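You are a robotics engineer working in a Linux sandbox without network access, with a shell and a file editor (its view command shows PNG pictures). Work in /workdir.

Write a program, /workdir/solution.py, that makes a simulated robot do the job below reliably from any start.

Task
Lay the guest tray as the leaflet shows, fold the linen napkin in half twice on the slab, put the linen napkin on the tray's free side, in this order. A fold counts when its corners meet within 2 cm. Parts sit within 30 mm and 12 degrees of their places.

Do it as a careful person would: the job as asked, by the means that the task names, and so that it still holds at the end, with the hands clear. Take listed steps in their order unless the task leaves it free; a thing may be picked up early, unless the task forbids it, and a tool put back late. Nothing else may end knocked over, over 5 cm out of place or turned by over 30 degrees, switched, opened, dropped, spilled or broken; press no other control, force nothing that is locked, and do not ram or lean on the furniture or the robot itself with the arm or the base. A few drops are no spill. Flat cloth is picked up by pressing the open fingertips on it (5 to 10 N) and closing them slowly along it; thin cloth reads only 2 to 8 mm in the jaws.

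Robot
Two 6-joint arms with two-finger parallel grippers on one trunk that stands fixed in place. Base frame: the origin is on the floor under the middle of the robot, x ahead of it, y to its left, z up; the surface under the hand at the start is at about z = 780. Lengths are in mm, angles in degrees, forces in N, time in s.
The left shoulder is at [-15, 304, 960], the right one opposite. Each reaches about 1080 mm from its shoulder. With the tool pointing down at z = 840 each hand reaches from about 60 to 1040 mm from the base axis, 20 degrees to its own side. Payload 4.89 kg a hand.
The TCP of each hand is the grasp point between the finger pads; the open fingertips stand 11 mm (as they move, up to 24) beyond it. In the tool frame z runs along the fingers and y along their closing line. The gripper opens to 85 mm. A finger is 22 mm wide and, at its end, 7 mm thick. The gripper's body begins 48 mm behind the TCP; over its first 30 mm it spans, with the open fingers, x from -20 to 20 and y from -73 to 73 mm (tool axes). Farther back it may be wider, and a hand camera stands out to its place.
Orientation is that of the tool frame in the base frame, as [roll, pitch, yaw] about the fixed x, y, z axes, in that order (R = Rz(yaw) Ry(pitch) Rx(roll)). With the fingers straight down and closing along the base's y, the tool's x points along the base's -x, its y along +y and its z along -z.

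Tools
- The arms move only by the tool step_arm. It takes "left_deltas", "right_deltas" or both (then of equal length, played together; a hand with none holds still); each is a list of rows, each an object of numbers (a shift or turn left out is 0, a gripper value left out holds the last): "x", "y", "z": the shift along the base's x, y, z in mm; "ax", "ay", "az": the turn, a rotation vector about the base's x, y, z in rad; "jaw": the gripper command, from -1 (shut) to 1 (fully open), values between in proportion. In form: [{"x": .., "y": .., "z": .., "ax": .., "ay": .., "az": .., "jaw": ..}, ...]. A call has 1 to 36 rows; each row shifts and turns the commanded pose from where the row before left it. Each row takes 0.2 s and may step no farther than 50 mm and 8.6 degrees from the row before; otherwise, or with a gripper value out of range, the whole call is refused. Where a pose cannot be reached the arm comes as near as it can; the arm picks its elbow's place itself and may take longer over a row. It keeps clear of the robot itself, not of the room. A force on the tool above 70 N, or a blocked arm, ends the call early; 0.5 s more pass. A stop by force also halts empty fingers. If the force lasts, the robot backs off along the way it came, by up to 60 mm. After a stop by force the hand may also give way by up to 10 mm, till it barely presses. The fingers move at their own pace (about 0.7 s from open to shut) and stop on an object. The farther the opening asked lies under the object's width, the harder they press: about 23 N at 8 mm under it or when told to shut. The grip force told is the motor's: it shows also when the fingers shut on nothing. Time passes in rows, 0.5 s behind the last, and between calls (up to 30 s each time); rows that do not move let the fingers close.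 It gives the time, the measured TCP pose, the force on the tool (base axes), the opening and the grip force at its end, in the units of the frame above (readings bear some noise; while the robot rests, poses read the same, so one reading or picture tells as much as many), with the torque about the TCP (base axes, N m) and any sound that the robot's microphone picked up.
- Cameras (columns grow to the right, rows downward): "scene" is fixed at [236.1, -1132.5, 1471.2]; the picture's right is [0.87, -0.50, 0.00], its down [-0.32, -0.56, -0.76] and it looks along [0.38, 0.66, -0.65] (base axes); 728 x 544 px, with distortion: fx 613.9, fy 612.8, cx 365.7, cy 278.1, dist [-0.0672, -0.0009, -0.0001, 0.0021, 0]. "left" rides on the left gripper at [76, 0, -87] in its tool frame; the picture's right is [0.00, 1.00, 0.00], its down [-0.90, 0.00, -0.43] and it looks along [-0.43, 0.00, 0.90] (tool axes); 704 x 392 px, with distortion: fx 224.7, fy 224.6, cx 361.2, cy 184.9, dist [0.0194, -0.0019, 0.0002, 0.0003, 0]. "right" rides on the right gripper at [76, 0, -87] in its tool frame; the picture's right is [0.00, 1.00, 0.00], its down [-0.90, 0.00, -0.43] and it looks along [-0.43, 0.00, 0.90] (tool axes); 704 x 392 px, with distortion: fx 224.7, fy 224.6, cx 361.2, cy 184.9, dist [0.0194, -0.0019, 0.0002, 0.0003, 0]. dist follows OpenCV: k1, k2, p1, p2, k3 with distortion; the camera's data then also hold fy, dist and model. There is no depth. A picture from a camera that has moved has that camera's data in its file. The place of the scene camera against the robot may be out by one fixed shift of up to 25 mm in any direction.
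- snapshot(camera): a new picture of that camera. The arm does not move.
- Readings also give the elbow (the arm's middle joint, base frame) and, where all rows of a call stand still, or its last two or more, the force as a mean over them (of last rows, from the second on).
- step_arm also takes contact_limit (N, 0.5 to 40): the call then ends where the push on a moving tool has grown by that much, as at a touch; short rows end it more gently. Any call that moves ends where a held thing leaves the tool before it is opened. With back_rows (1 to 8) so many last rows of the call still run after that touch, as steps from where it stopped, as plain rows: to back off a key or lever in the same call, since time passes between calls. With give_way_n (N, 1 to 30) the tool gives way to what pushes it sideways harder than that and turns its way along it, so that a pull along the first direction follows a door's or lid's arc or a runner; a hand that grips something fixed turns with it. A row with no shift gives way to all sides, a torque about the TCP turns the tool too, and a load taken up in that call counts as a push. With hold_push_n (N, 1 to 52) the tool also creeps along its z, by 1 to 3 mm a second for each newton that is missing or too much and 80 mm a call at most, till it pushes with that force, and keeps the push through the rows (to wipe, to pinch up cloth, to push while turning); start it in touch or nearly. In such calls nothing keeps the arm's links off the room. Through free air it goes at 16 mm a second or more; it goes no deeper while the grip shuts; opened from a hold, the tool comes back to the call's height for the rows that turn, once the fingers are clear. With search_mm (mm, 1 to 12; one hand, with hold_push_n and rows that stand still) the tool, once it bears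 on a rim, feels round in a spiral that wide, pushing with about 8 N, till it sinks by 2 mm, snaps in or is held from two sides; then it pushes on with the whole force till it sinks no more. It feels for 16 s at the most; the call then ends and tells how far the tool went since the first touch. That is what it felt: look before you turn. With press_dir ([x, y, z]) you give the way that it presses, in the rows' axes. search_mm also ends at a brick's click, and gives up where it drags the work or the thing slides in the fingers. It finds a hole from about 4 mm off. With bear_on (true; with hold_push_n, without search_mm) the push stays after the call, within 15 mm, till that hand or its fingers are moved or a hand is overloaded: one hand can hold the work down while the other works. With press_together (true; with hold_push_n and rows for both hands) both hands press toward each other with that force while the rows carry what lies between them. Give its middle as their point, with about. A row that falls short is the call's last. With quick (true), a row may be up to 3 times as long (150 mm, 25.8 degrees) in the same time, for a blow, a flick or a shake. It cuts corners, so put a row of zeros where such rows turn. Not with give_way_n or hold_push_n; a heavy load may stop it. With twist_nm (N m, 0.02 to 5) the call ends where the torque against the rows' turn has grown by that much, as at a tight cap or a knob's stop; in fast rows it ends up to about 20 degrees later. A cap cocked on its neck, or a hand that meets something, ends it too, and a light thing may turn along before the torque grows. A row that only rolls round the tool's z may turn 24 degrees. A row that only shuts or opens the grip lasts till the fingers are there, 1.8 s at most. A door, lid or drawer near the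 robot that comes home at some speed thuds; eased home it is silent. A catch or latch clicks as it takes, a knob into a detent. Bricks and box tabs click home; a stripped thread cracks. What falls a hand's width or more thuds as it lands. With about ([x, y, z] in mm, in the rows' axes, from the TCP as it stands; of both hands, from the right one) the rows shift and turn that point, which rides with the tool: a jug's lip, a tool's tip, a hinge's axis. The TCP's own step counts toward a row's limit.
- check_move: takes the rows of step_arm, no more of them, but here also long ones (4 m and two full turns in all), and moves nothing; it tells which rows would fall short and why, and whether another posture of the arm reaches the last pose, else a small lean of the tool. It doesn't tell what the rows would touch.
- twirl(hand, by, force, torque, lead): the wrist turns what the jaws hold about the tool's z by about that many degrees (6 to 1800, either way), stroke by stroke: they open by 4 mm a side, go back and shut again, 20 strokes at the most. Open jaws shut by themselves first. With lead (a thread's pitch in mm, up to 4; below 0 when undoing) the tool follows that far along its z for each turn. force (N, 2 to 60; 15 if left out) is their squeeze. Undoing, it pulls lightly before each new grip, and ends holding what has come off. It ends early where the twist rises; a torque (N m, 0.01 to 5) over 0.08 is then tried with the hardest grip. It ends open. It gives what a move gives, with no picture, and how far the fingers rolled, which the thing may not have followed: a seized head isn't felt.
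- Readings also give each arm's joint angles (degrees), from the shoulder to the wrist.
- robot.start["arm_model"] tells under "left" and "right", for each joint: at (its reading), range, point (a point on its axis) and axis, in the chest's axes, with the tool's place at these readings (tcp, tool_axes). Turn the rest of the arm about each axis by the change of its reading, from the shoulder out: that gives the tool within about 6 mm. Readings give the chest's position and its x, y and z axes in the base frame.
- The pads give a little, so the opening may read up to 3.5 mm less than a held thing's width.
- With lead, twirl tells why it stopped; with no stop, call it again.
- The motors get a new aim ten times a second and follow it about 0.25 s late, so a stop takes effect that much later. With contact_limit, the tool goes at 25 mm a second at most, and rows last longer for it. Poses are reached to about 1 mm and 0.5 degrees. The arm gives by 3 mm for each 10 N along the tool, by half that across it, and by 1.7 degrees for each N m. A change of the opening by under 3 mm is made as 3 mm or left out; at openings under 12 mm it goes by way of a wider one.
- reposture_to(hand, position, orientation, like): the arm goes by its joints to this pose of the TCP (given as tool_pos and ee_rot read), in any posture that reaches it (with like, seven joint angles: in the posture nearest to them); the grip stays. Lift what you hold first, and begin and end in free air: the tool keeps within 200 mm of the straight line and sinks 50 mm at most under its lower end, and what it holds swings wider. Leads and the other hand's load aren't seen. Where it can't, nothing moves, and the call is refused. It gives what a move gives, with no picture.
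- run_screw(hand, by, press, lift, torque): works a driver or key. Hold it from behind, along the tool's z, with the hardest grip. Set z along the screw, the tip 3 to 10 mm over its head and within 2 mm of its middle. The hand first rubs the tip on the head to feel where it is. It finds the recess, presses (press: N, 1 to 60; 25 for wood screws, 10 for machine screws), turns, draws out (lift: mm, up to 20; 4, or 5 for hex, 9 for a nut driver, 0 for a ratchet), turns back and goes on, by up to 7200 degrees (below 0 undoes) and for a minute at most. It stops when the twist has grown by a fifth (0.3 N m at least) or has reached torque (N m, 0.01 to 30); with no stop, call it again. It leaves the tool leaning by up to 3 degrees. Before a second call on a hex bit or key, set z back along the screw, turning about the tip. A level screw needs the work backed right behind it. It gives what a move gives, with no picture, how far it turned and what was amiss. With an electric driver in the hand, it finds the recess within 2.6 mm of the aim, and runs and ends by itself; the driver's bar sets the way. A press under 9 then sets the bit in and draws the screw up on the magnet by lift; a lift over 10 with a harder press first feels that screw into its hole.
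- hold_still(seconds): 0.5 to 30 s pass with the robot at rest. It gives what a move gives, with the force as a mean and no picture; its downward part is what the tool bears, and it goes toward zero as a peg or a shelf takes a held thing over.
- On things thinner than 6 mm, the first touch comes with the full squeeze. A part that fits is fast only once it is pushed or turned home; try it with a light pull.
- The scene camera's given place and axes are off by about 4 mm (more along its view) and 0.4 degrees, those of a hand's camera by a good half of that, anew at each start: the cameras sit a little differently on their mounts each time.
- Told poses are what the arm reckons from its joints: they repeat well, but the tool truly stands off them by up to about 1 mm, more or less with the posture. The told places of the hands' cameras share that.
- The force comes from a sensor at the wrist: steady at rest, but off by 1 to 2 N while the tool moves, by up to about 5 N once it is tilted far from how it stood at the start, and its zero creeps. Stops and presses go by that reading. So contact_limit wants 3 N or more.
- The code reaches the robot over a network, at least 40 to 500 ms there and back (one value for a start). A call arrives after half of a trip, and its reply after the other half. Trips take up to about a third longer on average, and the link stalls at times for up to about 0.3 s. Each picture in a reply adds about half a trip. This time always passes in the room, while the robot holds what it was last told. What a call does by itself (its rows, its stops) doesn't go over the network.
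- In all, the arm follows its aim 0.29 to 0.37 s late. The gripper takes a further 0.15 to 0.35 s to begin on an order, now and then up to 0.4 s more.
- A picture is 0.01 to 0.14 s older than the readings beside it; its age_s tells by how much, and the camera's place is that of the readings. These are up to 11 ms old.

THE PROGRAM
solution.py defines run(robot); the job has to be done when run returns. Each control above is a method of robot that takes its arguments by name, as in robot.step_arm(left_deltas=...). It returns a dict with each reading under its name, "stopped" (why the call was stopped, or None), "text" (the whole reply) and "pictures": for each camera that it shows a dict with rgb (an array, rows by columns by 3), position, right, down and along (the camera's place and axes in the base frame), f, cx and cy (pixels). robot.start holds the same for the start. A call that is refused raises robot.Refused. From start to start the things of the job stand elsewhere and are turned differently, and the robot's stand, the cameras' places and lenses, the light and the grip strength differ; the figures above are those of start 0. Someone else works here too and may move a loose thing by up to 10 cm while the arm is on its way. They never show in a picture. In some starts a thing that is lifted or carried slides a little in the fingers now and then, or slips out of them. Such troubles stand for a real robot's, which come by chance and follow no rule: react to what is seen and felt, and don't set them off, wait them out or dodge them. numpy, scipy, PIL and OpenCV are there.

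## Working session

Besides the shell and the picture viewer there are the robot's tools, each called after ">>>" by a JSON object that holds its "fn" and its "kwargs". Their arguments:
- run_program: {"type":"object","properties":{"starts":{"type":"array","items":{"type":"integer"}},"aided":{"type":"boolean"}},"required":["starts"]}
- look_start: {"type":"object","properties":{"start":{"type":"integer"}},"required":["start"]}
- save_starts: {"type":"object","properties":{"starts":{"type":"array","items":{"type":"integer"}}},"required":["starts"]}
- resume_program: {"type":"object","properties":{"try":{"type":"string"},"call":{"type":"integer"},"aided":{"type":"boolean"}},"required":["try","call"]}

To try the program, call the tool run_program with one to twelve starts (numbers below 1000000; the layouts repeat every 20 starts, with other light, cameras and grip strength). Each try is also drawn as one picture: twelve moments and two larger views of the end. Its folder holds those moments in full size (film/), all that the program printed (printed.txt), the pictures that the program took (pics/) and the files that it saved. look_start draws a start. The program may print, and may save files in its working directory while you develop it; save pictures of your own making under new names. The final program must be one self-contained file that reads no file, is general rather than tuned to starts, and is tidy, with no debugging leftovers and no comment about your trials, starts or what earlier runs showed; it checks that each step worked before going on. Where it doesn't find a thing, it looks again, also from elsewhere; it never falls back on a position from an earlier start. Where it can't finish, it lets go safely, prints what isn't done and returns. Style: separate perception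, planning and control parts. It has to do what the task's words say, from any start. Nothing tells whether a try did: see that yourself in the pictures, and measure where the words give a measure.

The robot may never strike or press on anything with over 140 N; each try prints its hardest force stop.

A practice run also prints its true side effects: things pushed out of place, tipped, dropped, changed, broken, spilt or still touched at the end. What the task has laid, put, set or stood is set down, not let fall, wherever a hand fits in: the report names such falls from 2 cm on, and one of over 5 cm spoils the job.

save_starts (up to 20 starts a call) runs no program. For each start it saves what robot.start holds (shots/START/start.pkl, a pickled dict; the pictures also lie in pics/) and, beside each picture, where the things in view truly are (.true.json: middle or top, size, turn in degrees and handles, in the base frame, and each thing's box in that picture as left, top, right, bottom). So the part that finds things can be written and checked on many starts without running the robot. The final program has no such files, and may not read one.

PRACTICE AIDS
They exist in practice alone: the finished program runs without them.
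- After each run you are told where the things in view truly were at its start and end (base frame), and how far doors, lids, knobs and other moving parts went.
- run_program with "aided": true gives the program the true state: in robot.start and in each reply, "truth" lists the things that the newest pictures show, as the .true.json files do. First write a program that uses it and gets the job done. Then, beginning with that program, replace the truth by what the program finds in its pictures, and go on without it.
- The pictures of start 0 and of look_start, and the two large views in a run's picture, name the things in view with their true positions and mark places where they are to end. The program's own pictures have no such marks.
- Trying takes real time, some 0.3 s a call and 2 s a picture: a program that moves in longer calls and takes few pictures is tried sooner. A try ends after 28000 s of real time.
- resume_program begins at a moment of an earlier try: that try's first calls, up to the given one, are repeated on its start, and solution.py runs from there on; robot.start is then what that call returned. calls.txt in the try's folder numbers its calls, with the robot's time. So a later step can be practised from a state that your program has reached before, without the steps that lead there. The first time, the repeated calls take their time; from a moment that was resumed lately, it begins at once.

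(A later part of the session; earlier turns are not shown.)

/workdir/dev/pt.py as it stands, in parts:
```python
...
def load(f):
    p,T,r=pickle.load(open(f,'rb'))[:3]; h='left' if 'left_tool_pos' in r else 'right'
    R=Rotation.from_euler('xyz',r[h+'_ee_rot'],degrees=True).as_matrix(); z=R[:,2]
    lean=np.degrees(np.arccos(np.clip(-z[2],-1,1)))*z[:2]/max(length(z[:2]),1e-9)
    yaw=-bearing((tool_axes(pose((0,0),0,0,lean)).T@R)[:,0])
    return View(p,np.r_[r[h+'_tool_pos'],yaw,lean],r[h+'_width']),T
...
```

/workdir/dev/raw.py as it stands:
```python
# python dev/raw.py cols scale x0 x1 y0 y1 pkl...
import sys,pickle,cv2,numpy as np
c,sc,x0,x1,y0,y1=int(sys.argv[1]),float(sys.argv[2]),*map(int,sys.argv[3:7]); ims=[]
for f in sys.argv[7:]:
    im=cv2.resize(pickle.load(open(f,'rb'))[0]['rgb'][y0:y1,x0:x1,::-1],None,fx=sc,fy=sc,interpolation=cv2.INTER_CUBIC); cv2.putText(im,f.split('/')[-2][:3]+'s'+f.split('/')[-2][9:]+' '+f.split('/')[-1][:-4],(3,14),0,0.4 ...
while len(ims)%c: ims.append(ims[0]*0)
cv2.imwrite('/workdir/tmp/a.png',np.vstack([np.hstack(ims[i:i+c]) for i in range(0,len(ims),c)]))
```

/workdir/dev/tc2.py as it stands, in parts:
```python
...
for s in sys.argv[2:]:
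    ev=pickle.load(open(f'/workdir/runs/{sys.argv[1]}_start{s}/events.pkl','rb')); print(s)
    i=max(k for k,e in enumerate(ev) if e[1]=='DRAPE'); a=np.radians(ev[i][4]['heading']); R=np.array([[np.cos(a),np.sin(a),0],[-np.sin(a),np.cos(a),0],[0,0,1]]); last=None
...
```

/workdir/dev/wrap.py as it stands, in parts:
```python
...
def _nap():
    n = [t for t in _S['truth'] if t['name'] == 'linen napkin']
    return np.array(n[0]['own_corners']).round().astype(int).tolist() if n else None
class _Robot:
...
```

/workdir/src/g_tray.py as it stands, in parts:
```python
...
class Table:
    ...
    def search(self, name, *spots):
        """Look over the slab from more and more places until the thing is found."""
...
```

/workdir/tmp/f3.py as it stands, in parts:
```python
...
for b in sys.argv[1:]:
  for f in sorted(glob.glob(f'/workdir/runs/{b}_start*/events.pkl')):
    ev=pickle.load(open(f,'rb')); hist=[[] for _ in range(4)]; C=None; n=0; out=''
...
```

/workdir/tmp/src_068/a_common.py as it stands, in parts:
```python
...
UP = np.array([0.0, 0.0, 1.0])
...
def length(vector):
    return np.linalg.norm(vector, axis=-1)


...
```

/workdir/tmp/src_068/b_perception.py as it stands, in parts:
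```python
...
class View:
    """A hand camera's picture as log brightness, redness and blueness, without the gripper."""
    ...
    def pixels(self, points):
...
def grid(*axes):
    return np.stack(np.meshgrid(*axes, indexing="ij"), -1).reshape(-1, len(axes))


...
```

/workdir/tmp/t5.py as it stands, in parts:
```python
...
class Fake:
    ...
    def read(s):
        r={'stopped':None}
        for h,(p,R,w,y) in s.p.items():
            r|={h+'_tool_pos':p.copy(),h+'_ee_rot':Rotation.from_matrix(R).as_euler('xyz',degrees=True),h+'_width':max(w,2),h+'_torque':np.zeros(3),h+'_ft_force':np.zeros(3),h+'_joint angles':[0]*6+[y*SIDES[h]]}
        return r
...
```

```bash
cd /workdir; cat src/b_perception.py
```

```text
# ---------------------------------------------------------------- perception

BRIGHT, RED, BLUE, SEEN = range(4)


class View:
    """A hand camera's picture as log brightness, redness and blueness, without the gripper."""

    def __init__(self, picture, hand_pose, opening, offset=(0, 0, 0)):
        self.picture = picture
        self.position = np.float32(picture["position"] - tool_axes(hand_pose) @ offset)
        self.axes = np.array([picture["right"], picture["down"], picture["along"]], np.float32).T
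        r, g, b = cv2.split(np.log(cv2.GaussianBlur(picture["rgb"].astype(np.float32), (0, 0), 0.8) + 5))
        seen = np.ones_like(g)
        tip, half = finger_reach(opening), opening / 2
        finger = [(12, half - 1, tip + 2), (12, half + 10, tip + 2), (12, half - 1, tip - 40),
                  (21, half + 32, tip - 42), (21, 74, -70), (21, half, -60)]
        parts = [[(sx * x, sy * y, z) for x, y, z in finger for sx in (-1, 1)] for sy in (-1, 1)]
        for part in parts + [list(product((-24, 24), (-40, 40), (-46, -70)))]:
            corners = self.pixels(hand_pose[:3] + np.array(part) @ tool_axes(hand_pose).T)
            cv2.fillConvexPoly(seen, cv2.convexHull(corners.astype(np.int32)), 0)
        self.channels = cv2.merge([g, r - g, b - g, cv2.erode(seen, np.ones((7, 7)))])

    def pixels(self, points):
        p = self.picture
        x, y, depth = np.moveaxis((points.astype(np.float32) - self.position) @ self.axes, -1, 0)
        x, y = (np.where(depth > 1, np.clip(a / np.maximum(depth, 1), -2.5, 2.5), 2.5) for a in (x, y))
        k1, k2, p1, p2, k3 = map(float, p["dist"])
        r2 = x * x + y * y
        scale = 1 + r2 * (k1 + r2 * (k2 + r2 * k3))
        column = p["f"] * (x * scale + 2 * p1 * x * y + p2 * (r2 + 2 * x * x)) + p["cx"]
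        row = p["fy"] * (y * scale + p1 * (r2 + 2 * y * y) + 2 * p2 * x * y) + p["cy"]
        return np.stack([column, row], -1).astype(np.float32)

    def colours(self, points):
        """The channels where a (rows, columns, 3) array of points shows."""
        return cv2.remap(self.channels, self.pixels(points), None, cv2.INTER_LINEAR)


def ramp(value, low, high):
    return np.clip((value - low) / (high - low), 0, 1)


def is_white(c):
    return ramp(c[..., BRIGHT], 3.8, 4.4) * ramp(c[..., RED], 0.3, 0.15) * ramp(c[..., RED], -0.14, -0.06)


def is_grey(c):
    return ramp(c[..., RED], 0.4, 0.15)


def is_red(c):
    return ramp(c[..., RED], 0.3, 0.55) * ramp(c[..., BRIGHT] + c[..., RED], 4.2, 4.7)


def is_yellow(c):
    return ramp(c[..., BLUE], -0.45, -0.75) * ramp(c[..., RED], 0.45, 0.3) * ramp(c[..., BRIGHT], 4.0, 4.5)


@dataclass
class Outline:
    """Edge points of an object in its own frame, and how its edge looks."""
    points: np.ndarray
    normals: np.ndarray
    contrast: tuple
    likeness: object
    turns: tuple = (0,)
    side: float = 0.0
    blur: float = 5.0
    either_way: bool = False


def closed_edge(corners, count):
    """Evenly spaced points and outward normals of an anticlockwise polygon in space."""
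    corners = np.array(list(corners) + [corners[0]], float)
    along = np.r_[0, np.cumsum(length(np.diff(corners, axis=0)))]
    marks = (np.arange(count) + 0.5) * along[-1] / count
    points = np.stack([np.interp(marks, along, corners[:, i]) for i in range(3)], -1)
    run = np.diff(corners, axis=0)[np.searchsorted(along, marks) - 1]
    normals = np.cross(run, np.cross(corners[:-1], corners[1:]).sum(0))
    return points, normals / length(normals)[:, None]


def round_edge(radius, z, count=40):
    return closed_edge(at_height(np.asarray(radius)[..., None] * towards(np.arange(72) * 5.0), z), count)


def mirrored_edge(quarter, z, count):
    half = list(quarter) + [(-u, v) for u, v in quarter[::-1]]
    return closed_edge(at_height(half + [(-u, -v) for u, v in half], z), count)


def jug_edges():
    """The outside of the creamer's rim, and its inside along the spout."""
    spout = 8.0 * np.clip(1 - abs(wrap(np.arange(72) * 5.0)) / 45, 0, 1) ** 1.5
    outer, out = round_edge(23.5 + spout, 65, 32)
    inner, into = round_edge(18.5 + 0.9 * spout, 65, 40)
    front = inner[:, 0] > 0
    return np.vstack([outer, inner[front]]), np.vstack([out, -into[front]])


CAKE_EDGE = mirrored_edge([(20, 15), (18, 17)], 21, 36)
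OUTLINES = {
    "tray": Outline(*mirrored_edge([(216, 95), (186, 135), (170, 151.5)], 22, 80), (-0.8, -4, 0), is_grey,
                    turns=range(-114, -65, 6), blur=18),
    "leaflet": Outline(*closed_edge([(-210, 0, 0), (210, 0, 0), (210, 141, 265), (-210, 141, 265)], 60),
                       (1.5, -2, 0), is_white, turns=range(-114, -65, 6), blur=18),
    "cup": Outline(*round_edge(45.0, 63), (1.5, -1, 0), is_white, blur=6),
    "creamer": Outline(*jug_edges(), (1.5, 0, 0), is_white, turns=range(0, 360, 24), blur=3),
    "saucer": Outline(*round_edge(75.0, 20), (0, -5, 0), is_grey, blur=8),
    "laid saucer": Outline(*round_edge(75.0, 20), (3, 0, 0), is_grey, either_way=True),
    "tea cake": Outline(*CAKE_EDGE, (0.8, 0, -1.6), is_yellow, turns=range(-180, 0, 15), side=17),
    "rice cake": Outline(*CAKE_EDGE, (1.2, 1.8, 0), is_red, turns=range(-180, 0, 15), side=17),
}


def outline_of(kind, foot):
    return OUTLINES["laid saucer" if kind == "saucer" and foot > SLAB else kind]


def placed(outline, places, foot):
    """The outline's points and normals at each place (x, y, turn)."""
    c, s = towards(places[:, 2]).T
    spin = np.stack([c, s, 0 * c, -s, c, 0 * c, 0 * c, 0 * c, 1 + 0 * c], -1).reshape(-1, 3, 3)
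    return outline.points @ spin + at_height(places, foot)[:, None], outline.normals @ spin


def edge_steps(views, outline, points, normals, offset):
    """The contrast across each edge point in the steepest view that shows it, and if one does."""
    steps, steepest = np.zeros((2, *points.shape[:2]))
    for view in views:
        sight = view.position - points
        reach = np.maximum(offset, 1.5 * length(sight) / view.picture["f"])[..., None] * normals
        edge = points - outline.side * ((sight * normals).sum(-1) > 0)[..., None] * UP
        inner, outer = view.colours(edge - reach), view.colours(edge + reach)
        step = (inner - outer)[..., :3] @ np.float32(outline.contrast)
        step = abs(step) if outline.either_way else step
        likeness = np.maximum(outline.likeness(inner), outline.likeness(view.colours(edge - 2 * reach)))
        steep = sight[..., 2] / length(sight) * (inner[..., SEEN] * outer[..., SEEN] > 0.99)
        steps = np.where(steep > steepest, np.minimum(step, step * likeness), steps)
        steepest = np.maximum(steepest, steep)
    return steps, steepest > 0


def outline_scores(views, outline, places, foot, offset):
    """How well the views show the outline at each place, from -1 to 1."""
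    steps, seen = edge_steps(views, outline, *placed(outline, places, foot), offset)
    return np.tanh(steps).sum(1) / np.maximum(seen.sum(1), 0.75 * len(outline.points))


def grid(*axes):
    return np.stack(np.meshgrid(*axes, indexing="ij"), -1).reshape(-1, len(axes))


def refine(views, thing):
    """The thing moved to where its outline fits best nearby; its score is the share of edge found."""
    outline = outline_of(thing.kind, thing.foot)
    place, size = np.r_[thing.xy, thing.turn], length(outline.points[:, :2]).max()
    turning, ticks = len(outline.turns) > 1, np.arange(-2, 3)
    for offset in outline.blur * np.array([1, 1, 0.7, 0.45]):
        turns = ticks * np.degrees(0.8 * offset / size) if turning else [0]
        places = place + grid(ticks * 0.5 * offset, ticks * 0.5 * offset, turns)
        place = places[outline_scores(views, outline, places, thing.foot, offset).argmax()]
    pixel = min(length(view.position - at_height(place, thing.foot)) / view.picture["f"] for view in views)
    shifts = np.linspace(-1, 1, 21)[:, None] * np.clip(0.8 * outline.blur, 3 * pixel, 5 * pixel)
    for _ in range(3):
        points, normals = placed(outline, place[None], thing.foot)
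        steps, seen = edge_steps(views, outline, points + shifts[..., None] * normals, normals, 0.0)
        peaks = np.clip(steps - 0.6 * steps.max(0), 1e-9, None)
        misses, clear = (peaks * shifts).sum(0) / peaks.sum(0), ramp(steps.max(0), 0.1, 0.45)
        (u, v), (nx, ny) = (points[0, :, :2] - place[:2]).T, normals[0, :, :2].T
        effects = np.stack([nx, ny, turning * (u * ny - v * nx) / size, np.ones_like(nx)], -1)
        change = np.zeros(4)
        for _ in range(6):
            weights = clear / (1 + ((misses - effects @ change) / pixel) ** 2)
            change = np.linalg.solve((effects.T * weights) @ effects + np.diag([0.05, 0.05, 0.02, 1.0]),
                                     (effects.T * weights) @ misses)
        place = place + [change[0], change[1], np.degrees(change[2] / size)]
    score = weights.sum() / max(seen.all(0).sum(), 0.75 * len(weights))
    return replace(thing, xy=place[:2], turn=place[2], score=score)


def find(views, kind, middle, extent, foot=SLAB, allowed=None):
    """Places within the extent round the middle where the views show such a thing, best first."""
    outline = outline_of(kind, foot)
    size = length(outline.points[:, :2]).min()
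    xy = middle + grid(*(np.arange(-e, e + 1, outline.blur) for e in np.broadcast_to(extent, 2)))
    xy = xy if allowed is None else xy[allowed(xy)]
    if size < 100 and len(xy):
        probes = at_height(xy[:, None] + outline.points[::4, :2] * 0.85, foot + outline.points[::4, 2])
        parts = np.array_split(probes, len(xy) // 20000 + 1)
        xy = xy[np.any([np.concatenate([outline.likeness(view.colours(part)).mean(1) > 0.45 for part in parts])
                        for view in views], 0)]
    places = np.array([(*p, turn) for p in xy for turn in outline.turns])
    if not len(places):
        return []
    scores = np.concatenate([outline_scores(views, outline, part, foot, outline.blur)
                             for part in np.array_split(places, len(places) // 8000 + 1)])
    found = []
    while len(found) < 4 and scores.max() > 0.2:
        best = places[scores.argmax()]
        found.append(refine(views, Thing(kind, best[:2], best[2], foot)))
        scores[length(places[:, :2] - best[:2]) < size + 15] = -1
    return sorted(found, key=lambda thing: -thing.score)


def handle_turn(view, cup):
    """The direction of a cup's handle, and how clearly it shows."""
    turns = np.arange(0, 360, 1.5)
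    out, across = towards(turns)[:, None], at_height(towards(turns + 90), 0.0)[:, None]
    radii, heights = np.array([[56, 60, 63, 66, 68], [52, 51, 48, 45, 42]])
    spine = at_height(cup.xy + out * radii[:, None], cup.foot + heights)
    middle = view.colours(spine)
    sides = [view.colours(spine + sign * width * across)[..., BRIGHT] for sign in (-1, 1) for width in (8, 11)]
    scores = (is_white(middle) * middle[..., SEEN] * np.tanh(middle[..., BRIGHT] - sides).mean(0)).mean(1)
    near = wrap(turns - turns[scores.argmax()])
    weights = np.clip(scores - 0.7 * scores.max(), 1e-9, None) * (abs(near) < 15)
    return turns[scores.argmax()] + np.average(near, weights=weights), scores.max()
```

```bash
cd /workdir; python dev/st.py 072 | grep -v "^        " | cut -c1-220; cat src/d_planning.py | sed -n 1,246p | grep -n "def viewpoint" -A22; grep -n "def look_at" -A28 src/g_tray.py
```

```text
start84 3 {'PLEAT': '64'} 072_start84 spreads 3 strokes 0
    [239] DONE spread None  sides [272, 269, 273, 274] z [3. 2. 1. 1.]
    [296] DONE fold_once True  head 202.0 [(1, 2, [2, -3, -2]), (0, 3, [5, -1, -1])]
    [365]   laid ['right', 'left'] [3.6, 4.1]  [[4, 12, -2], [2, 8, 0], [-11, -1, 6], [5, -20, -4]] W 32.0
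    [375] DONE fold_again True  [[4, 12, -2], [2, 8, 0], [-11, -1, 5], [5, -20, -4]] W 32.0
    [424] DONE serve True  [[5, 9, -3], [9, 5, 1], [-5, -3, 5], [-9, -11, -3]] W 25.0
start85 9 {'PLEAT': '64'} 072_start85 spreads 2 strokes 1
    [196] DONE spread None  sides [272, 264, 273, 272] z [1. 1. 1. 4.]
    [269] DONE fold_once True  head 202.0 [(2, 3, [4, -3, 0]), (0, 1, [0, -8, 1])]
    [329]   laid ['right', 'left'] [3.2, 4.3]  [[-1, -2, -1], [7, 2, 0], [-2, 2, 1], [-4, -2, 0]] W 12.0
    [338] DONE fold_again True  [[-2, -2, -1], [7, 2, 0], [-1, 2, 2], [-5, -2, 0]] W 12.0
    [386] DONE serve True  [[-2, -2, 0], [2, -2, -1], [4, 6, 1], [-4, -3, 1]] W 12.0
start86 10 {'PLEAT': '60'} 072_start86 spreads 7 strokes 4
start87 11 {'PLEAT': '64'} 072_start87 spreads 5 strokes 1
    [258] DONE spread None  sides [273, 272, 273, 276] z [3. 4. 1. 2.]
    [308] DONE fold_once True  head 22.0 [(0, 3, [-1, 2, 2]), (1, 2, [-2, -2, 0])]
    [371]   laid ['right', 'left'] [9.2, 4.0]  [[-14, 15, 0], [-9, 9, 0], [2, -3, 0], [21, -21, 0]] W 50.0
    [382] DONE fold_again False  [[-14, 16, 0], [-8, 8, 0], [2, -3, 0], [20, -21, 0]] W 51.0
start88 2 {'PLEAT': '60'} 072_start88 spreads 4 strokes 4
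    [359] DONE spread None  sides [268, 275, 270, 270] z [8. 1. 3. 1.]
    [423] DONE fold_once True  head 202.0 [(1, 2, [0, -5, 4]), (0, 3, [-8, -3, 0])]
    [490]   laid ['right', 'left'] [3.5, 4.5]  [[1, -3, -2], [-2, -1, 1], [-4, 1, 4], [4, 4, -4]] W 12.0
    [499] DONE fold_again True  [[2, -3, -2], [-2, -1, 1], [-4, 1, 4], [5, 4, -4]] W 12.0
    [544] DONE serve True  [[-1, -3, -1], [1, 3, 2], [4, 4, 3], [-4, -5, -4]] W 14.0
start89 6 {'PLEAT': '60'} 072_start89 spreads 4 strokes 1
    [215] DONE spread None  sides [262, 260, 273, 274] z [1. 4. 1. 3.]
    [288] DONE fold_once True  head 202.0 [(2, 3, [2, -2, 0]), (0, 1, [2, -9, 5])]
    [359]   laid ['right', 'left'] [3.6, 9.1]  [[-13, -16, 0], [12, 7, 0], [16, 24, 0], [-14, -15, 0]] W 50.0
    [370] DONE fold_again False  [[-13, -16, 0], [12, 7, 0], [16, 24, 0], [-14, -15, 0]] W 50.0
start90 7 {'PLEAT': '64'} 072_start90 spreads 7 strokes 0
start91 1 {'PLEAT': '64'} 072_start91 spreads 3 strokes 4
    [316] DONE spread None  sides [256, 258, 273, 218] z [1. 1. 1. 1.]
    [375] DONE fold_once True  head 22.0 [(2, 3, [5, 4, 0]), (0, 1, [3, -22, 0])]
    [436]   laid ['right', 'left'] [4.0, 9.6]  [[-17, -5, 0], [9, -4, 0], [5, -3, 0], [2, 11, 0]] W 26.0
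    [446] DONE fold_again False  [[-18, -5, 0], [10, -4, 0], [6, -3, 0], [2, 11, 0]] W 27.0
start92 0 {'PLEAT': '60'} 072_start92 spreads 2 strokes 2
    [223] DONE spread None  sides [269, 264, 266, 275] z [1. 3. 1. 1.]
    [284] DONE fold_once True  head 202.0 [(2, 3, [4, 2, 0]), (0, 1, [2, -8, 4])]
    [346]   laid ['right', 'left'] [3.6, 3.2]  [[-11, -8, 0], [11, 3, 0], [1, 5, 0], [-2, -1, 1]] W 25.0
    [355] DONE fold_again True  [[-11, -8, 0], [11, 3, 0], [2, 5, 0], [-2, 0, 1]] W 25.0
    [408] DONE serve True  [[-6, -5, 0], [3, -1, 0], [2, 4, 0], [0, 1, 0]] W 13.0
start93 8 {'PLEAT': '60'} 072_start93 spreads 2 strokes 5
    [308] DONE spread None  sides [273, 271, 264, 262] z [4. 2. 1. 1.]
    [366] DONE fold_once True  head 202.0 [(0, 1, [0, 0, 3]), (2, 3, [17, 12, 1])]
    [438]   laid ['right', 'left'] [3.6, 3.6]  [[-2, 5, 1], [5, 6, -5], [-3, 7, 2], [0, -18, 2]] W 26.0
    [447] DONE fold_again True  [[-3, 6, 1], [4, 6, -5], [-2, 8, 2], [1, -19, 2]] W 27.0
    [501] DONE serve True  [[-3, 7, 1], [-2, 0, -4], [0, 11, 0], [5, -17, 4]] W 29.0
start94 4 {'PLEAT': '60'} 072_start94 spreads 4 strokes 2
    [212] DONE spread None  sides [272, 266, 271, 275] z [5. 2. 1. 1.]
    [272] DONE fold_once True  head 202.0 [(2, 3, [1, 2, 0]), (0, 1, [-3, -8, 2])]
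    [323]   laid [] [4.8, 4.8]  [[78, 36, -1], [71, 34, 2], [-75, -36, 0], [-74, -34, -1]] W 169.0
    [334] DONE fold_again False  [[78, 37, -1], [72, 34, 2], [-76, -37, 0], [-74, -35, -1]] W 171.0
start95 5 {'PLEAT': '64'} 072_start95 spreads 3 strokes 1
    [260] DONE spread None  sides [273, 273, 275, 270] z [4. 3. 3. 1.]
    [319] DONE fold_once True  head 22.0 [(2, 3, [-3, -1, 3]), (0, 1, [3, 3, -3])]
    [390]   laid ['right', 'left'] [4.8, 4.0]  [[3, -4, -4], [0, 3, 0], [-2, 1, 2], [-2, 1, 4]] W 11.0
    [401] DONE fold_again True  [[3, -4, -4], [0, 3, 0], [-2, 1, 2], [-1, 1, 4]] W 10.0
    [460] DONE serve True  [[1, 0, -4], [1, 0, 0], [-2, 0, 0], [0, 0, 4]] W 7.0
138:def viewpoint(hand, xy, distance, ahead=0.13, yaw=0.0):
139-    """A pose from which the hand's camera shows a point on the slab clear of the fingers."""
140-    def pose_for(lean):
141-        p = pose(xy, SLAB, yaw, lean)
142-        return shifted(p, -tool_axes(p) @ (CAMERA + distance * np.array([-ahead, 0, 1])))
143-    return within_reach(hand, pose_for, xy)
144-
145-
146-def resting_pose(hand):
147-    return pose((420, 540 * SIDES[hand]), SLAB + 330)
148-
149-
150-# ---------------------------------------------------------------- planning: the parts
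151-
152-TRAY_FLOOR = SLAB + 3
153-# The leaflet's steps: the part, its place on the tray (to the right, to the back) and its turn.
154-LEAFLET = {"cup 1": ((-97, 85), 180), "cup 2": ((31, 85), 180), "creamer": ((126, 89), -90),
155-           "saucer": ((88, -53), 0), "tea cake": ((88, -53), 0), "rice cake": ((88, -53), 0)}
156-STANDS_ON = {"tea cake": "saucer", "rice cake": "tea cake"}
157-FREE_SIDE = (-85, -48)
158-# How far a part that stands on another has its foot above that one's.
159-BEARS = {"saucer": 6, "tea cake": 22}
160-
22:    def look_at(self, xy, distance, hand=None, **manner):
23-        hand = hand or ("left" if xy[1] > -30 else "right")
24-        self.arms.travel({hand: viewpoint(hand, np.asarray(xy, float), distance, **manner)}, self.things())
25-        return self.arms.look(hand)
26-
27-    def find_tray(self):
28-        spots = [self.tray.xy] if "tray" in self.known else []
29-        for spot in spots + [np.array(p) for p in ((500, -310), (500, 0), (500, -620), (750, -310), (500, 310))]:
30-            for rough in find([self.look_at(spot, 540, ahead=0.22)], "tray", spot, (160, 220))[:1]:
31-                self.known["tray"] = rough
32-                if rough.score > 0.25 and self.confirm_tray():
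33-                    return
34-        raise Failure("the tray is not to be seen")
35-
36-    def confirm_tray(self):
37-        tray = refine([self.look_at(self.tray.xy, 420, ahead=0.2)], self.tray)
38-        if tray.score > 0.35 and length(tray.xy - self.tray.xy) < 25:
39-            self.known["tray"], self.known["surroundings"] = tray, replace(tray, kind="surroundings")
40-        return self.tray is tray
41-
42-    def check_tray(self):
43-        """Look at the tray again; where it has been moved, what stands on it has moved along."""
44-        before = self.tray
45-        riding = {name: thing for name, thing in self.known.items() if thing.kind in POSTS and self.on_tray(thing.xy)}
46-        if not self.confirm_tray():
47-            self.find_tray()
48-        if length(self.tray.xy - before.xy) > 8:
49-            for name, thing in riding.items():
50-                self.known[name] = replace(thing, xy=self.tray.point(*before.local(thing.xy)),
```

```bash
cd /workdir; python dev/raw.py 4 1.5 220 520 60 280 $(ls runs/072_start{93,91,84}/p*cv_strip*.pkl)
```

```text
(no output)
```

View /workdir/tmp/a.png

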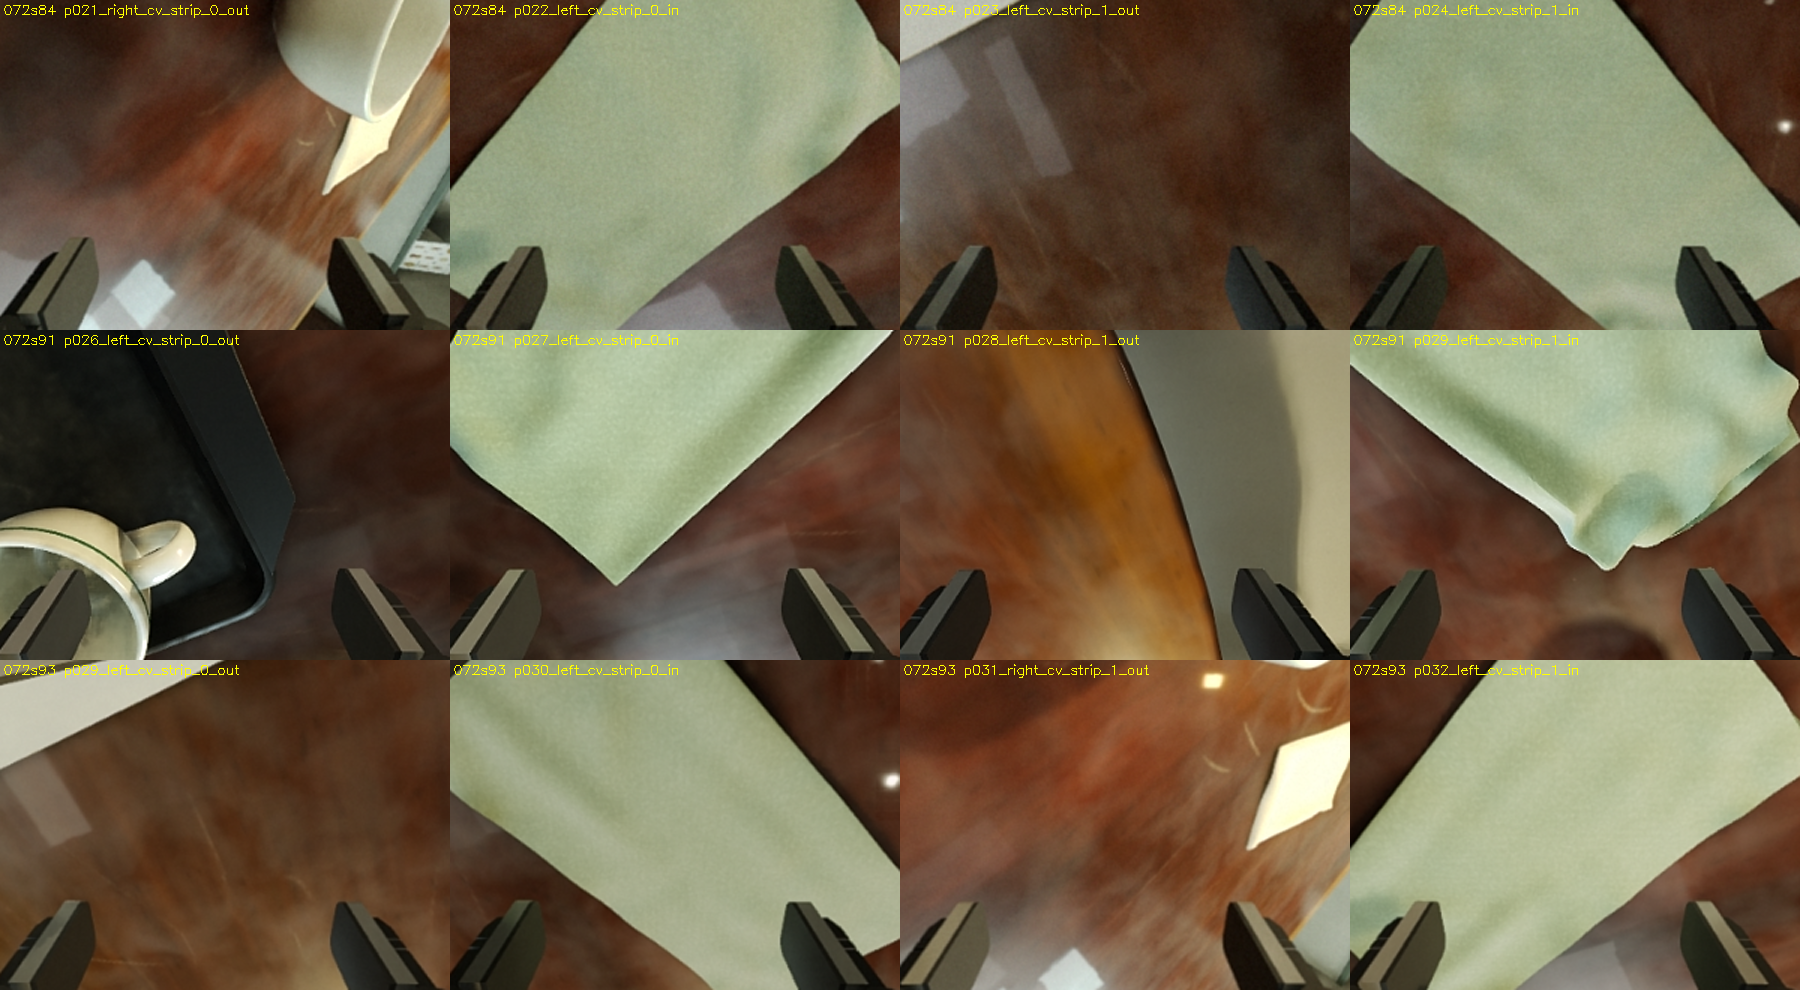

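```bash
cd /workdir; cat > dev/cv.py <<'E'
# python dev/cv.py batch name side cols [starts] : virtual views toward the corners
import sys,glob,pickle,cv2,numpy as np
sys.path.insert(0,'/workdir/tmp')
exec(''.join(open(f).read() for f in sorted(glob.glob('/workdir/src/*.py'))))
b,name,side,cols=sys.argv[1:5]; cols=int(cols); ims=[]
def virt(pic,c,W=300,H=190,f=700):
    v=View.__new__(View); v.picture=pic; v.position=np.float32(pic['position']); v.axes=np.array([pic['right'],pic['down'],pic['along']],np.float32).T
    a=c-v.position; D=length(a); a/=D; r=np.cross(a,UP); r/=length(r); d=np.cross(a,r)
    g=grid(np.arange(H)-H*.6,np.arange(W)-W/2).reshape(H,W,2)
    P=v.position+D*(a+g[...,:1]*d/f+g[...,1:]*r/f)
    im=cv2.remap(pic['rgb'][:,:,::-1].copy(),v.pixels(P),None,cv2.INTER_CUBIC)
    return im,lambda p:(int(W/2+f*((p-v.position)@r)/((p-v.position)@a)),int(H*.6+f*((p-v.position)@d)/((p-v.position)@a))),np.degrees(np.arcsin(-a[2]))
for d in sorted(glob.glob(f'/workdir/runs/{b}_start*')):
    if sys.argv[5:] and d.split('start')[1] not in sys.argv[5:]: continue
    for e in pickle.load(open(d+'/events.pkl','rb')):
        if e[1]!='CV' or e[3]!=name or (e[6]>0)!=(side=='in'): continue
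        f=glob.glob(f'{d}/p{e[2]:03d}_*.pkl')[0]; pic,T,_=pickle.load(open(f,'rb'))
        im,pr,el=virt(pic,np.r_[e[4],782.])
        n=[t for t in T or [] if t['name']=='linen napkin']; txt=''
        if n:
            C=np.array(n[0]['own_corners']); C=C[length(C[:,:2]-e[4])<70]
            for p in C: cv2.circle(im,pr(p),2,(0,0,255),-1)
            txt=f"W{length(C[:,None]-C).max():.0f} z{(C[:,2]-780).round().astype(int)}" if len(C) else ''
        cv2.putText(im,f"{d[-2:]}:{e[2]} el{el:.0f} {txt}",(3,14),0,0.45,(0,255,255)); ims.append(im)
while len(ims)%cols: ims.append(ims[0]*0)
cv2.imwrite('/workdir/tmp/a.png',np.vstack([np.hstack(ims[i:i+cols]) for i in range(0,len(ims),cols)]))
E
python dev/cv.py 072 strip out 5
```

```text
(no output)
```

View /workdir/tmp/a.png

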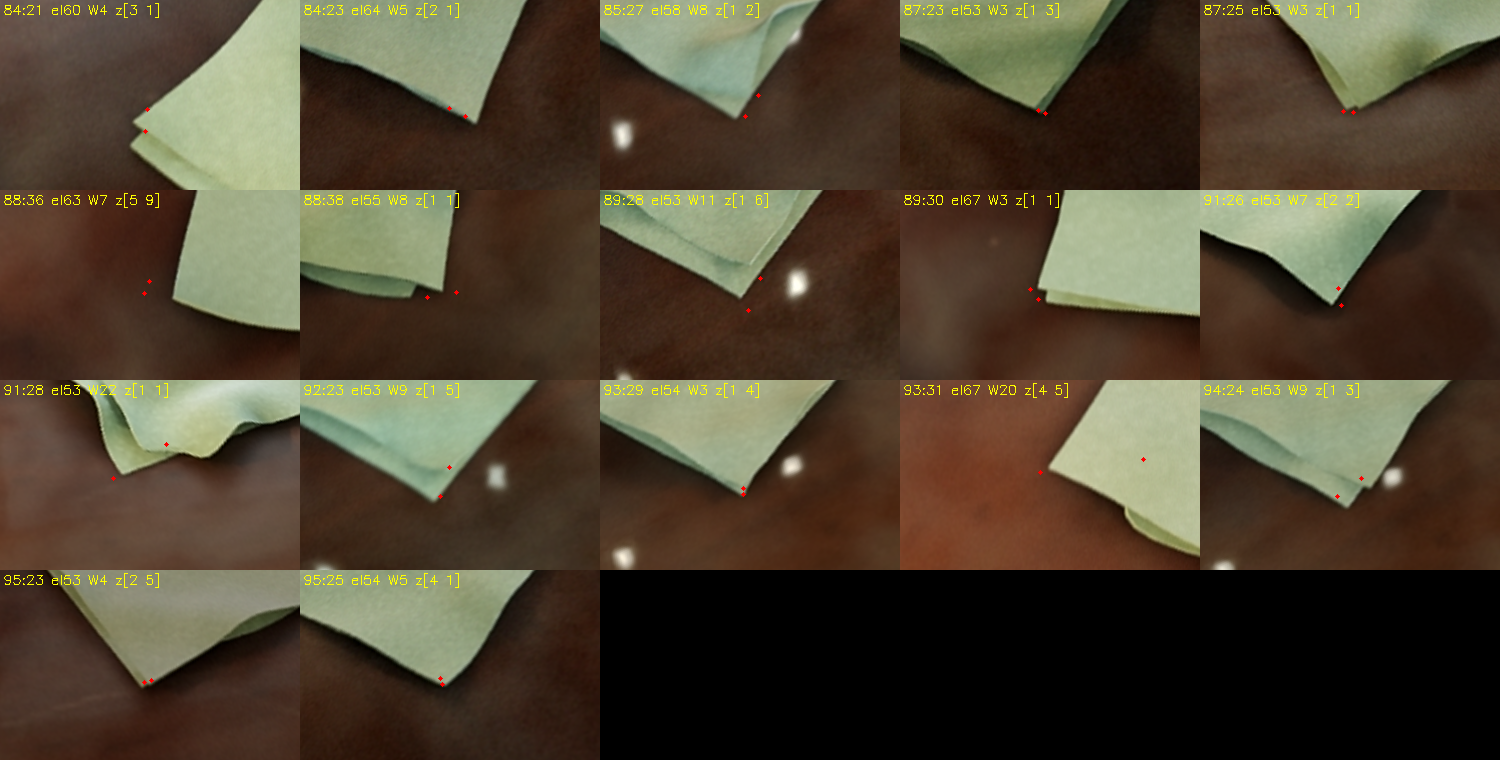

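```bash
cd /workdir; cat > tmp/t21.py <<'E'
import glob,re,ast,numpy as np,sys
np.set_printoptions(linewidth=250,suppress=True,precision=0)
rows=[]
for d in sorted(glob.glob('runs/0[4-9]*_start*')):
    if int(d[5:8])<45: continue
    try: T=open(d+'/log.txt').read().split('\n')
    except: continue
    seen=[]; sp=None
    for l in T:
        m=re.search(r'\[\[.*\]\]',l)
        if ' seen ' in l and 'gaps' in l: seen.append(l)
        if not m or 'DRAPE' in l: continue
        if 'DONE spread' in l: sp=np.array(ast.literal_eval(m[0]),float); last=seen[-1]
        if 'DONE fold_once' in l and sp is not None:
            C=np.array(ast.literal_eval(m[0]),float); D=np.linalg.norm(C[:,None]-C,axis=-1)
            P=min([((0,1),(2,3)),((0,3),(1,2))],key=lambda P:D[P[0]]+D[P[1]])
            # true displacement of each corner from the best square
            num=lambda s:np.array([float(x) for x in s.split()])
            g=num(re.search(r'gaps \[(.*?)\]',last)[1]); r=re.search(r'rect \[(.*?)\] (\S+) \[(.*?)\]',last)
            g2=num(re.search(r'gaps \[(.*?)\]',seen[-1])[1]); r2=re.search(r'rect \[(.*?)\] (\S+) \[(.*?)\]',seen[-1])
            S=np.linalg.norm(sp-np.roll(sp,1,0),axis=1)
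            rows.append((max(D[P[0]],D[P[1]]),f"{d[5:8]}s{d[-2:]} W1 {D[P[0]]:3.0f} {D[P[1]]:3.0f} | sides {S} z {sp[:,2]-780} | size {num(r[3])} gaps {g} | strip {num(r2[3])} {g2} {l.split()[3]}")); sp=None
for w,t in sorted(rows): print(t)
E
python tmp/t21.py
```

```text
046s70 W1   2   1 | sides [268. 257. 265. 269.] z [8. 1. 1. 1.] | size [268. 266.] gaps [3. 3. 7. 8.] | strip [273. 136.] [6. 7. 1. 1.] True
072s87 W1   3   3 | sides [276. 273. 272. 273.] z [3. 4. 1. 2.] | size [274. 271.] gaps [ 4.  2. -1.  2.] | strip [277. 138.] [ 3.  3.  0. -0.] True
047s68 W1   3   4 | sides [273. 270. 269. 271.] z [2. 1. 9. 6.] | size [275. 273.] gaps [2. 2. 6. 3.] | strip [276. 137.] [-1.  3.  3.  4.] True
047s62 W1   3   4 | sides [273. 275. 270. 273.] z [5. 1. 1. 1.] | size [270. 270.] gaps [3. 1. 1. 4.] | strip [272. 135.] [-0.  0.  3.  3.] True
046s65 W1   5   3 | sides [269. 266. 265. 266.] z [3. 1. 3. 1.] | size [270. 270.] gaps [4. 7. 6. 5.] | strip [274. 137.] [ 2. 10.  0.  0.] True
045s60 W1   4   5 | sides [271. 268. 269. 269.] z [1. 2. 4. 3.] | size [272. 269.] gaps [3. 4. 6. 8.] | strip [275. 134.] [ 2. -1.  3.  2.] True
046s60 W1   5   1 | sides [274. 272. 274. 269.] z [1. 2. 1. 1.] | size [273. 272.] gaps [4. 2. 4. 4.] | strip [278. 137.] [3. 1. 4. 6.] True
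072s84 W1   5   4 | sides [274. 272. 269. 273.] z [3. 2. 1. 1.] | size [269. 268.] gaps [ 2.  6. -1.  2.] | strip [273. 136.] [2. 2. 1. 2.] True
072s95 W1   5   4 | sides [270. 273. 273. 275.] z [4. 3. 3. 1.] | size [271. 269.] gaps [ 4. -0.  1.  1.] | strip [274. 135.] [ 2.  0. -0.  0.] True
059s79 W1   5   3 | sides [273. 269. 275. 262.] z [1. 1. 4. 3.] | size [270. 268.] gaps [5. 3. 1. 5.] | strip [274. 137.] [0. 2. 0. 2.] True
047s70 W1   2   6 | sides [269. 267. 270. 271.] z [8. 1. 3. 3.] | size [268. 267.] gaps [1. 2. 2. 4.] | strip [273. 136.] [ 4.  4. -0.  0.] True
059s78 W1   6   1 | sides [273. 264. 272. 270.] z [5. 2. 1. 1.] | size [269. 269.] gaps [4. 3. 2. 3.] | strip [275. 138.] [3. 6. 2. 1.] True
046s69 W1   5   7 | sides [272. 273. 272. 270.] z [1. 3. 1. 6.] | size [272. 271.] gaps [2. 1. 2. 3.] | strip [273. 135.] [-0.  1.  6.  1.] True
059s74 W1   7   5 | sides [271. 271. 272. 264.] z [2. 3. 2. 3.] | size [270. 267.] gaps [3. 0. 7. 4.] | strip [275. 136.] [ 1. -1.  3.  3.] True
059s73 W1   6   7 | sides [275. 273. 268. 247.] z [4. 3. 1. 1.] | size [268. 268.] gaps [ 7. -1.  0.  6.] | strip [273. 136.] [3. 2. 4. 5.] True
072s85 W1   8   5 | sides [272. 272. 264. 273.] z [1. 1. 1. 4.] | size [272. 271.] gaps [2. 4. 4. 4.] | strip [275. 134.] [-1.  2.  5.  2.] True
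046s64 W1   8   2 | sides [273. 268. 268. 274.] z [3. 3. 1. 1.] | size [272. 272.] gaps [3. 4. 2. 7.] | strip [274. 136.] [1. 0. 1. 4.] True
046s62 W1   8   7 | sides [273. 269. 269. 270.] z [3. 1. 1. 4.] | size [272. 272.] gaps [6. 4. 6. 3.] | strip [274. 138.] [4. 4. 0. 2.] True
047s64 W1   5   8 | sides [274. 273. 275. 275.] z [1. 2. 3. 3.] | size [271. 270.] gaps [ 1.  2. -2.  3.] | strip [274. 135.] [ 0.  2. -1.  3.] True
046s66 W1   8   5 | sides [275. 271. 269. 275.] z [1. 2. 1. 1.] | size [273. 271.] gaps [3. 2. 6. 1.] | strip [276. 135.] [0. 0. 3. 2.] True
045s68 W1   8   5 | sides [276. 270. 249. 267.] z [1. 1. 1. 2.] | size [274. 272.] gaps [ 2.  1. 15. 12.] | strip [277. 138.] [ 4.  3. -0.  1.] True
072s88 W1   8   7 | sides [270. 268. 275. 270.] z [8. 1. 3. 1.] | size [274. 269.] gaps [ 3.  5.  5. -1.] | strip [276. 136.] [ 2.  1.  7. -1.] True
059s72 W1   9   7 | sides [270. 261. 268. 262.] z [4. 3. 1. 1.] | size [267. 258.] gaps [3. 2. 4. 3.] | strip [270. 134.] [ 2.  1. -0. -2.] True
059s81 W1   9   8 | sides [272. 274. 269. 270.] z [1. 1. 5. 1.] | size [274. 272.] gaps [-2.  6.  3.  7.] | strip [280. 138.] [1. 1. 2. 5.] True
072s94 W1   9   2 | sides [275. 272. 266. 271.] z [5. 2. 1. 1.] | size [269. 266.] gaps [ 1. -0.  8.  0.] | strip [273. 135.] [1. 0. 5. 2.] True
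045s69 W1   9   3 | sides [271. 237. 252. 271.] z [1. 1. 1. 4.] | size [268. 256.] gaps [-1.  7. 13. 17.] | strip [275. 135.] [1. 2. 6. 4.] True
072s92 W1   9   4 | sides [275. 269. 264. 266.] z [1. 3. 1. 1.] | size [271. 265.] gaps [ 7.  0.  5. -0.] | strip [276. 136.] [3. 0. 2. 1.] True
047s60 W1   3  10 | sides [271. 275. 271. 271.] z [3. 3. 9. 8.] | size [272. 270.] gaps [ 2.  0. -2.  2.] | strip [276. 139.] [4. 5. 3. 2.] True
047s67 W1  10   3 | sides [266. 271. 268. 272.] z [6. 6. 1. 6.] | size [274. 270.] gaps [ 8. -1.  3.  2.] | strip [275. 136.] [ 1. -0.  3.  4.] True
059s77 W1  10   5 | sides [269. 268. 268. 270.] z [2. 4. 1. 3.] | size [270. 270.] gaps [4. 4. 4. 2.] | strip [272. 130.] [ 3. -2.  4.  6.] True
045s61 W1   9  10 | sides [256. 265. 258. 258.] z [4. 1. 1. 1.] | size [272. 271.] gaps [22.  6. 13.  3.] | strip [275. 138.] [ 5.  6.  0. -0.] True
072s89 W1  11   3 | sides [274. 262. 260. 273.] z [1. 4. 1. 3.] | size [270. 266.] gaps [ 1. -0.  8.  2.] | strip [276. 135.] [ 0. -0.  1.  0.] True
059s80 W1  11   6 | sides [270. 273. 266. 273.] z [13.  8.  1.  4.] | size [271. 268.] gaps [2. 2. 2. 4.] | strip [273. 135.] [1. 0. 3. 4.] True
046s67 W1   7  13 | sides [273. 268. 271. 271.] z [1. 2. 1. 3.] | size [273. 272.] gaps [5. 1. 8. 2.] | strip [278. 139.] [6. 4. 1. 2.] True
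059s76 W1  14   5 | sides [262. 272. 262. 251.] z [1. 1. 3. 0.] | size [267. 264.] gaps [4. 7. 5. 7.] | strip [272. 134.] [ 0. 12.  1.  5.] True
059s82 W1   5  14 | sides [270. 270. 268. 270.] z [ 1. 10.  1.  1.] | size [270. 269.] gaps [ 6.  3.  4. -2.] | strip [275. 136.] [2. 3. 4. 3.] True
045s65 W1   2  15 | sides [257. 268. 252. 260.] z [1. 1. 1. 1.] | size [271. 270.] gaps [20.  6. 15.  3.] | strip [274. 137.] [ 5.  8. -1. -1.] True
047s66 W1   6  17 | sides [269. 272. 264. 267.] z [1. 4. 1. 1.] | size [271. 267.] gaps [6. 1. 2. 4.] | strip [274. 135.] [ 2. -1.  3.  5.] True
072s93 W1   3  20 | sides [262. 273. 271. 264.] z [4. 2. 1. 1.] | size [272. 271.] gaps [10.  2. -2.  3.] | strip [275. 136.] [ 1. -0.  4.  2.] True
059s83 W1   2  21 | sides [277. 271. 273. 257.] z [ 1.  2. 14.  3.] | size [269. 269.] gaps [ 1.  2. -1.  7.] | strip [272. 134.] [1. 1. 2. 2.] True
072s91 W1  22   7 | sides [218. 256. 258. 273.] z [1. 1. 1. 1.] | size [271. 252.] gaps [ 6. -1. -1.  3.] | strip [274. 134.] [10.  1. -1. 13.] True
059s75 W1   5  23 | sides [262. 264. 267. 271.] z [13.  1.  2. 16.] | size [272. 272.] gaps [5. 8. 2. 4.] | strip [274. 136.] [ 1.  7. -1. -0.] True
047s69 W1   9  69 | sides [271. 265. 244. 272.] z [1. 3. 3. 4.] | size [266. 265.] gaps [23.  2. -2. -2.] | strip [274. 135.] [0. 2. 3. 6.] True
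```

```bash
cd /workdir; python dev/cv.py 072 square out 5; cp tmp/a.png tmp/b.png; python dev/cv.py 072 square in 5; python -c "
import cv2,numpy as np
cv2.imwrite('tmp/a.png',np.vstack([cv2.imread('tmp/b.png'),cv2.imread('tmp/a.png')]))"; for s in 84 85 87 88 89 91 92 93 95; do echo $s; grep -A40 "DRAPE fold_again" runs/072_start$s/log.txt | grep -E " seen |DONE" | cut -c1-130; done
```

```text
84
[375]   seen 28 area 0.26 True rect [551.5  80.5] 92.0 [143.9 136.4] gaps [6.2 1.9 1.2 8.5] [[623, 143, 782], [619, 145, 784], [61
[375] DONE fold_again True [[623, 143, 782], [619, 145, 784], [610, 159, 789], [591, 143, 780]] W 32.0
[391]   seen 32 area 0.26 True rect [551.7  80.5] 92.3 [143.5 136.9] gaps [6.6 1.8 1.  8.3] [[623, 143, 782], [619, 145, 784], [61
[424]   seen 34 area 0.25 True rect [ 553.3 -220.6] 88.2 [140.8 134.6] gaps [4.8 4.4 2.1 9.5] [[626, -163, 784], [622, -167, 788],
[424] DONE serve True [[626, -163, 784], [622, -167, 788], [615, -152, 792], [607, -148, 784]] W 25.0
85
[338]   seen 34 area 0.26 True rect [519.4  30.9] 87.9 [142.2 136. ] gaps [-0.1  1.2 -0.6  1.5] [[588, 98, 784], [591, 89, 785], [
[338] DONE fold_again True [[588, 98, 784], [591, 89, 785], [592, 97, 787], [588, 101, 785]] W 12.0
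[353]   seen 38 area 0.26 True rect [519.5  31.6] 88.1 [142.1 136.3] gaps [ 0.1  1.3 -0.8  2.6] [[588, 98, 784], [591, 89, 785], [
[386]   seen 40 area 0.25 True rect [ 501.3 -270.1] 4.5 [138.5 138.5] gaps [4.4 0.7 0.9 3.3] [[560, -195, 785], [560, -199, 784], 
[386] DONE serve True [[560, -195, 785], [560, -199, 784], [568, -201, 786], [559, -193, 786]] W 12.0
87
[382]   seen 32 area 0.28 True rect [509.9 136.3] 81.1 [149.4 143.4] gaps [14.6  8.8  2.7  4.2] [[475, 227, 781], [467, 221, 781],
[382] DONE fold_again False [[475, 227, 781], [467, 221, 781], [455, 211, 781], [437, 193, 781]] W 51.0
[426]   seen 33 area 0.46 True rect [527.6 224.4] 111.5 [269.7 133.3] gaps [20.9 19.6 21.8 10.5] [[519, 118, 781], [435, 327, 781]
[474]   seen 34 area 0.49 True rect [681.4 180.6] 94.5 [273.4 136.8] gaps [12.9 16.9  8.9  4.1] [[635, 75, 780], [637, 316, 781], 
88
[499]   seen 44 area 0.28 True rect [559.8 -24.4] 89.6 [145.8 142.5] gaps [-0.5  1.4  0.7  1. ] [[624, 41, 783], [626, 45, 786], [
[499] DONE fold_again True [[624, 41, 783], [626, 45, 786], [628, 47, 789], [631, 38, 781]] W 12.0
[511]   seen 48 area 0.27 True rect [559.8 -23.5] 89.7 [145.  142.3] gaps [-0.1  1.3  0.7  0.4] [[624, 41, 783], [626, 45, 786], [
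[544]   seen 50 area 0.25 True rect [ 552.3 -318.4] 88.9 [142.7 134.1] gaps [4.4 4.4 2.6 4.3] [[608, -250, 787], [614, -252, 790],
[544] DONE serve True [[608, -250, 787], [614, -252, 790], [615, -255, 791], [606, -247, 784]] W 14.0
89
[370]   seen 37 area 0.28 True rect [492.5  85.4] 94.7 [150.5 141. ] gaps [11.5  3.7  4.7 20.5] [[529, 174, 781], [552, 148, 781],
[370] DONE fold_again False [[529, 174, 781], [552, 148, 781], [569, 144, 781], [531, 175, 781]] W 50.0
[417]   seen 39 area 0.51 True rect [520.6 149.2] 134.7 [282.4 140. ] gaps [11.2  3.  24.4 25.2] [[656, 121, 781], [651, 68, 783],
[467]   seen 41 area 0.47 True rect [513.5 112.9] 115.0 [271.7 131.3] gaps [ 0.   9.8 11.  23.4] [[634, 33, 781], [611, 5, 785], [
91
[446]   seen 33 area 0.29 True rect [403.  132.8] 96.1 [152.5 144.6] gaps [ 6.3  0.7  3.6 20. ] [[331, 204, 781], [333, 177, 781],
[446] DONE fold_again False [[331, 204, 781], [333, 177, 781], [334, 181, 781], [348, 185, 781]] W 27.0
92
[355]   seen 28 area 0.26 True rect [499.9 138.3] 91.7 [145.  137.2] gaps [4.4 2.6 0.2 6.4] [[554, 219, 781], [565, 197, 781], [56
[355] DONE fold_again True [[554, 219, 781], [565, 197, 781], [567, 206, 781], [562, 210, 782]] W 25.0
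[373]   seen 32 area 0.26 True rect [499.8 138.7] 91.7 [144.4 137. ] gaps [3.9 3.1 0.9 5.8] [[554, 219, 781], [565, 197, 781], [56
[408]   seen 34 area 0.25 True rect [ 502.4 -167.9] 92.6 [139.2 135.8] gaps [2.1 3.4 1.5 2.5] [[558, -89, 784], [563, -98, 784], [
[408] DONE serve True [[558, -89, 784], [563, -98, 784], [568, -97, 785], [565, -95, 785]] W 13.0
93
[447]   seen 37 area 0.27 True rect [387.7 132. ] 88.3 [147.4 140. ] gaps [ 4.5  3.2 -0.7  8.3] [[459, 197, 787], [459, 190, 781],
[447] DONE fold_again True [[459, 197, 787], [459, 190, 781], [461, 196, 788], [434, 194, 788]] W 27.0
[464]   seen 41 area 0.27 True rect [387.9 132.5] 88.7 [146.9 140.2] gaps [3.8 3.3 0.7 8.5] [[459, 197, 787], [459, 190, 781], [46
[501]   seen 43 area 0.25 True rect [ 380.3 -171.5] 91.2 [142.9 131. ] gaps [2.6 8.3 1.3 5.3] [[444, -104, 789], [437, -105, 784],
[501] DONE serve True [[444, -104, 789], [437, -105, 784], [448, -107, 788], [420, -111, 792]] W 29.0
95
[401]   seen 31 area 0.26 True rect [403.1  22.8] 89.8 [141.8 137.2] gaps [ 1.7 -0.2  1.7 -0. ] [[331, 88, 781], [338, 91, 785], [
[401] DONE fold_again True [[331, 88, 781], [338, 91, 785], [336, 93, 787], [336, 92, 789]] W 10.0
[418]   seen 35 area 0.26 True rect [403.5  23. ] 89.9 [141.8 137.2] gaps [2.1 1.4 2.1 0.6] [[331, 88, 781], [338, 91, 785], [336,
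[460]   seen 37 area 0.25 True rect [ 400.2 -276.5] 89.2 [139.5 136.9] gaps [ 1.  -0.1  1.5 -0.6] [[334, -210, 784], [334, -210, 7
[460] DONE serve True [[334, -210, 784], [334, -210, 787], [333, -207, 788], [333, -209, 791]] W 7.0
```

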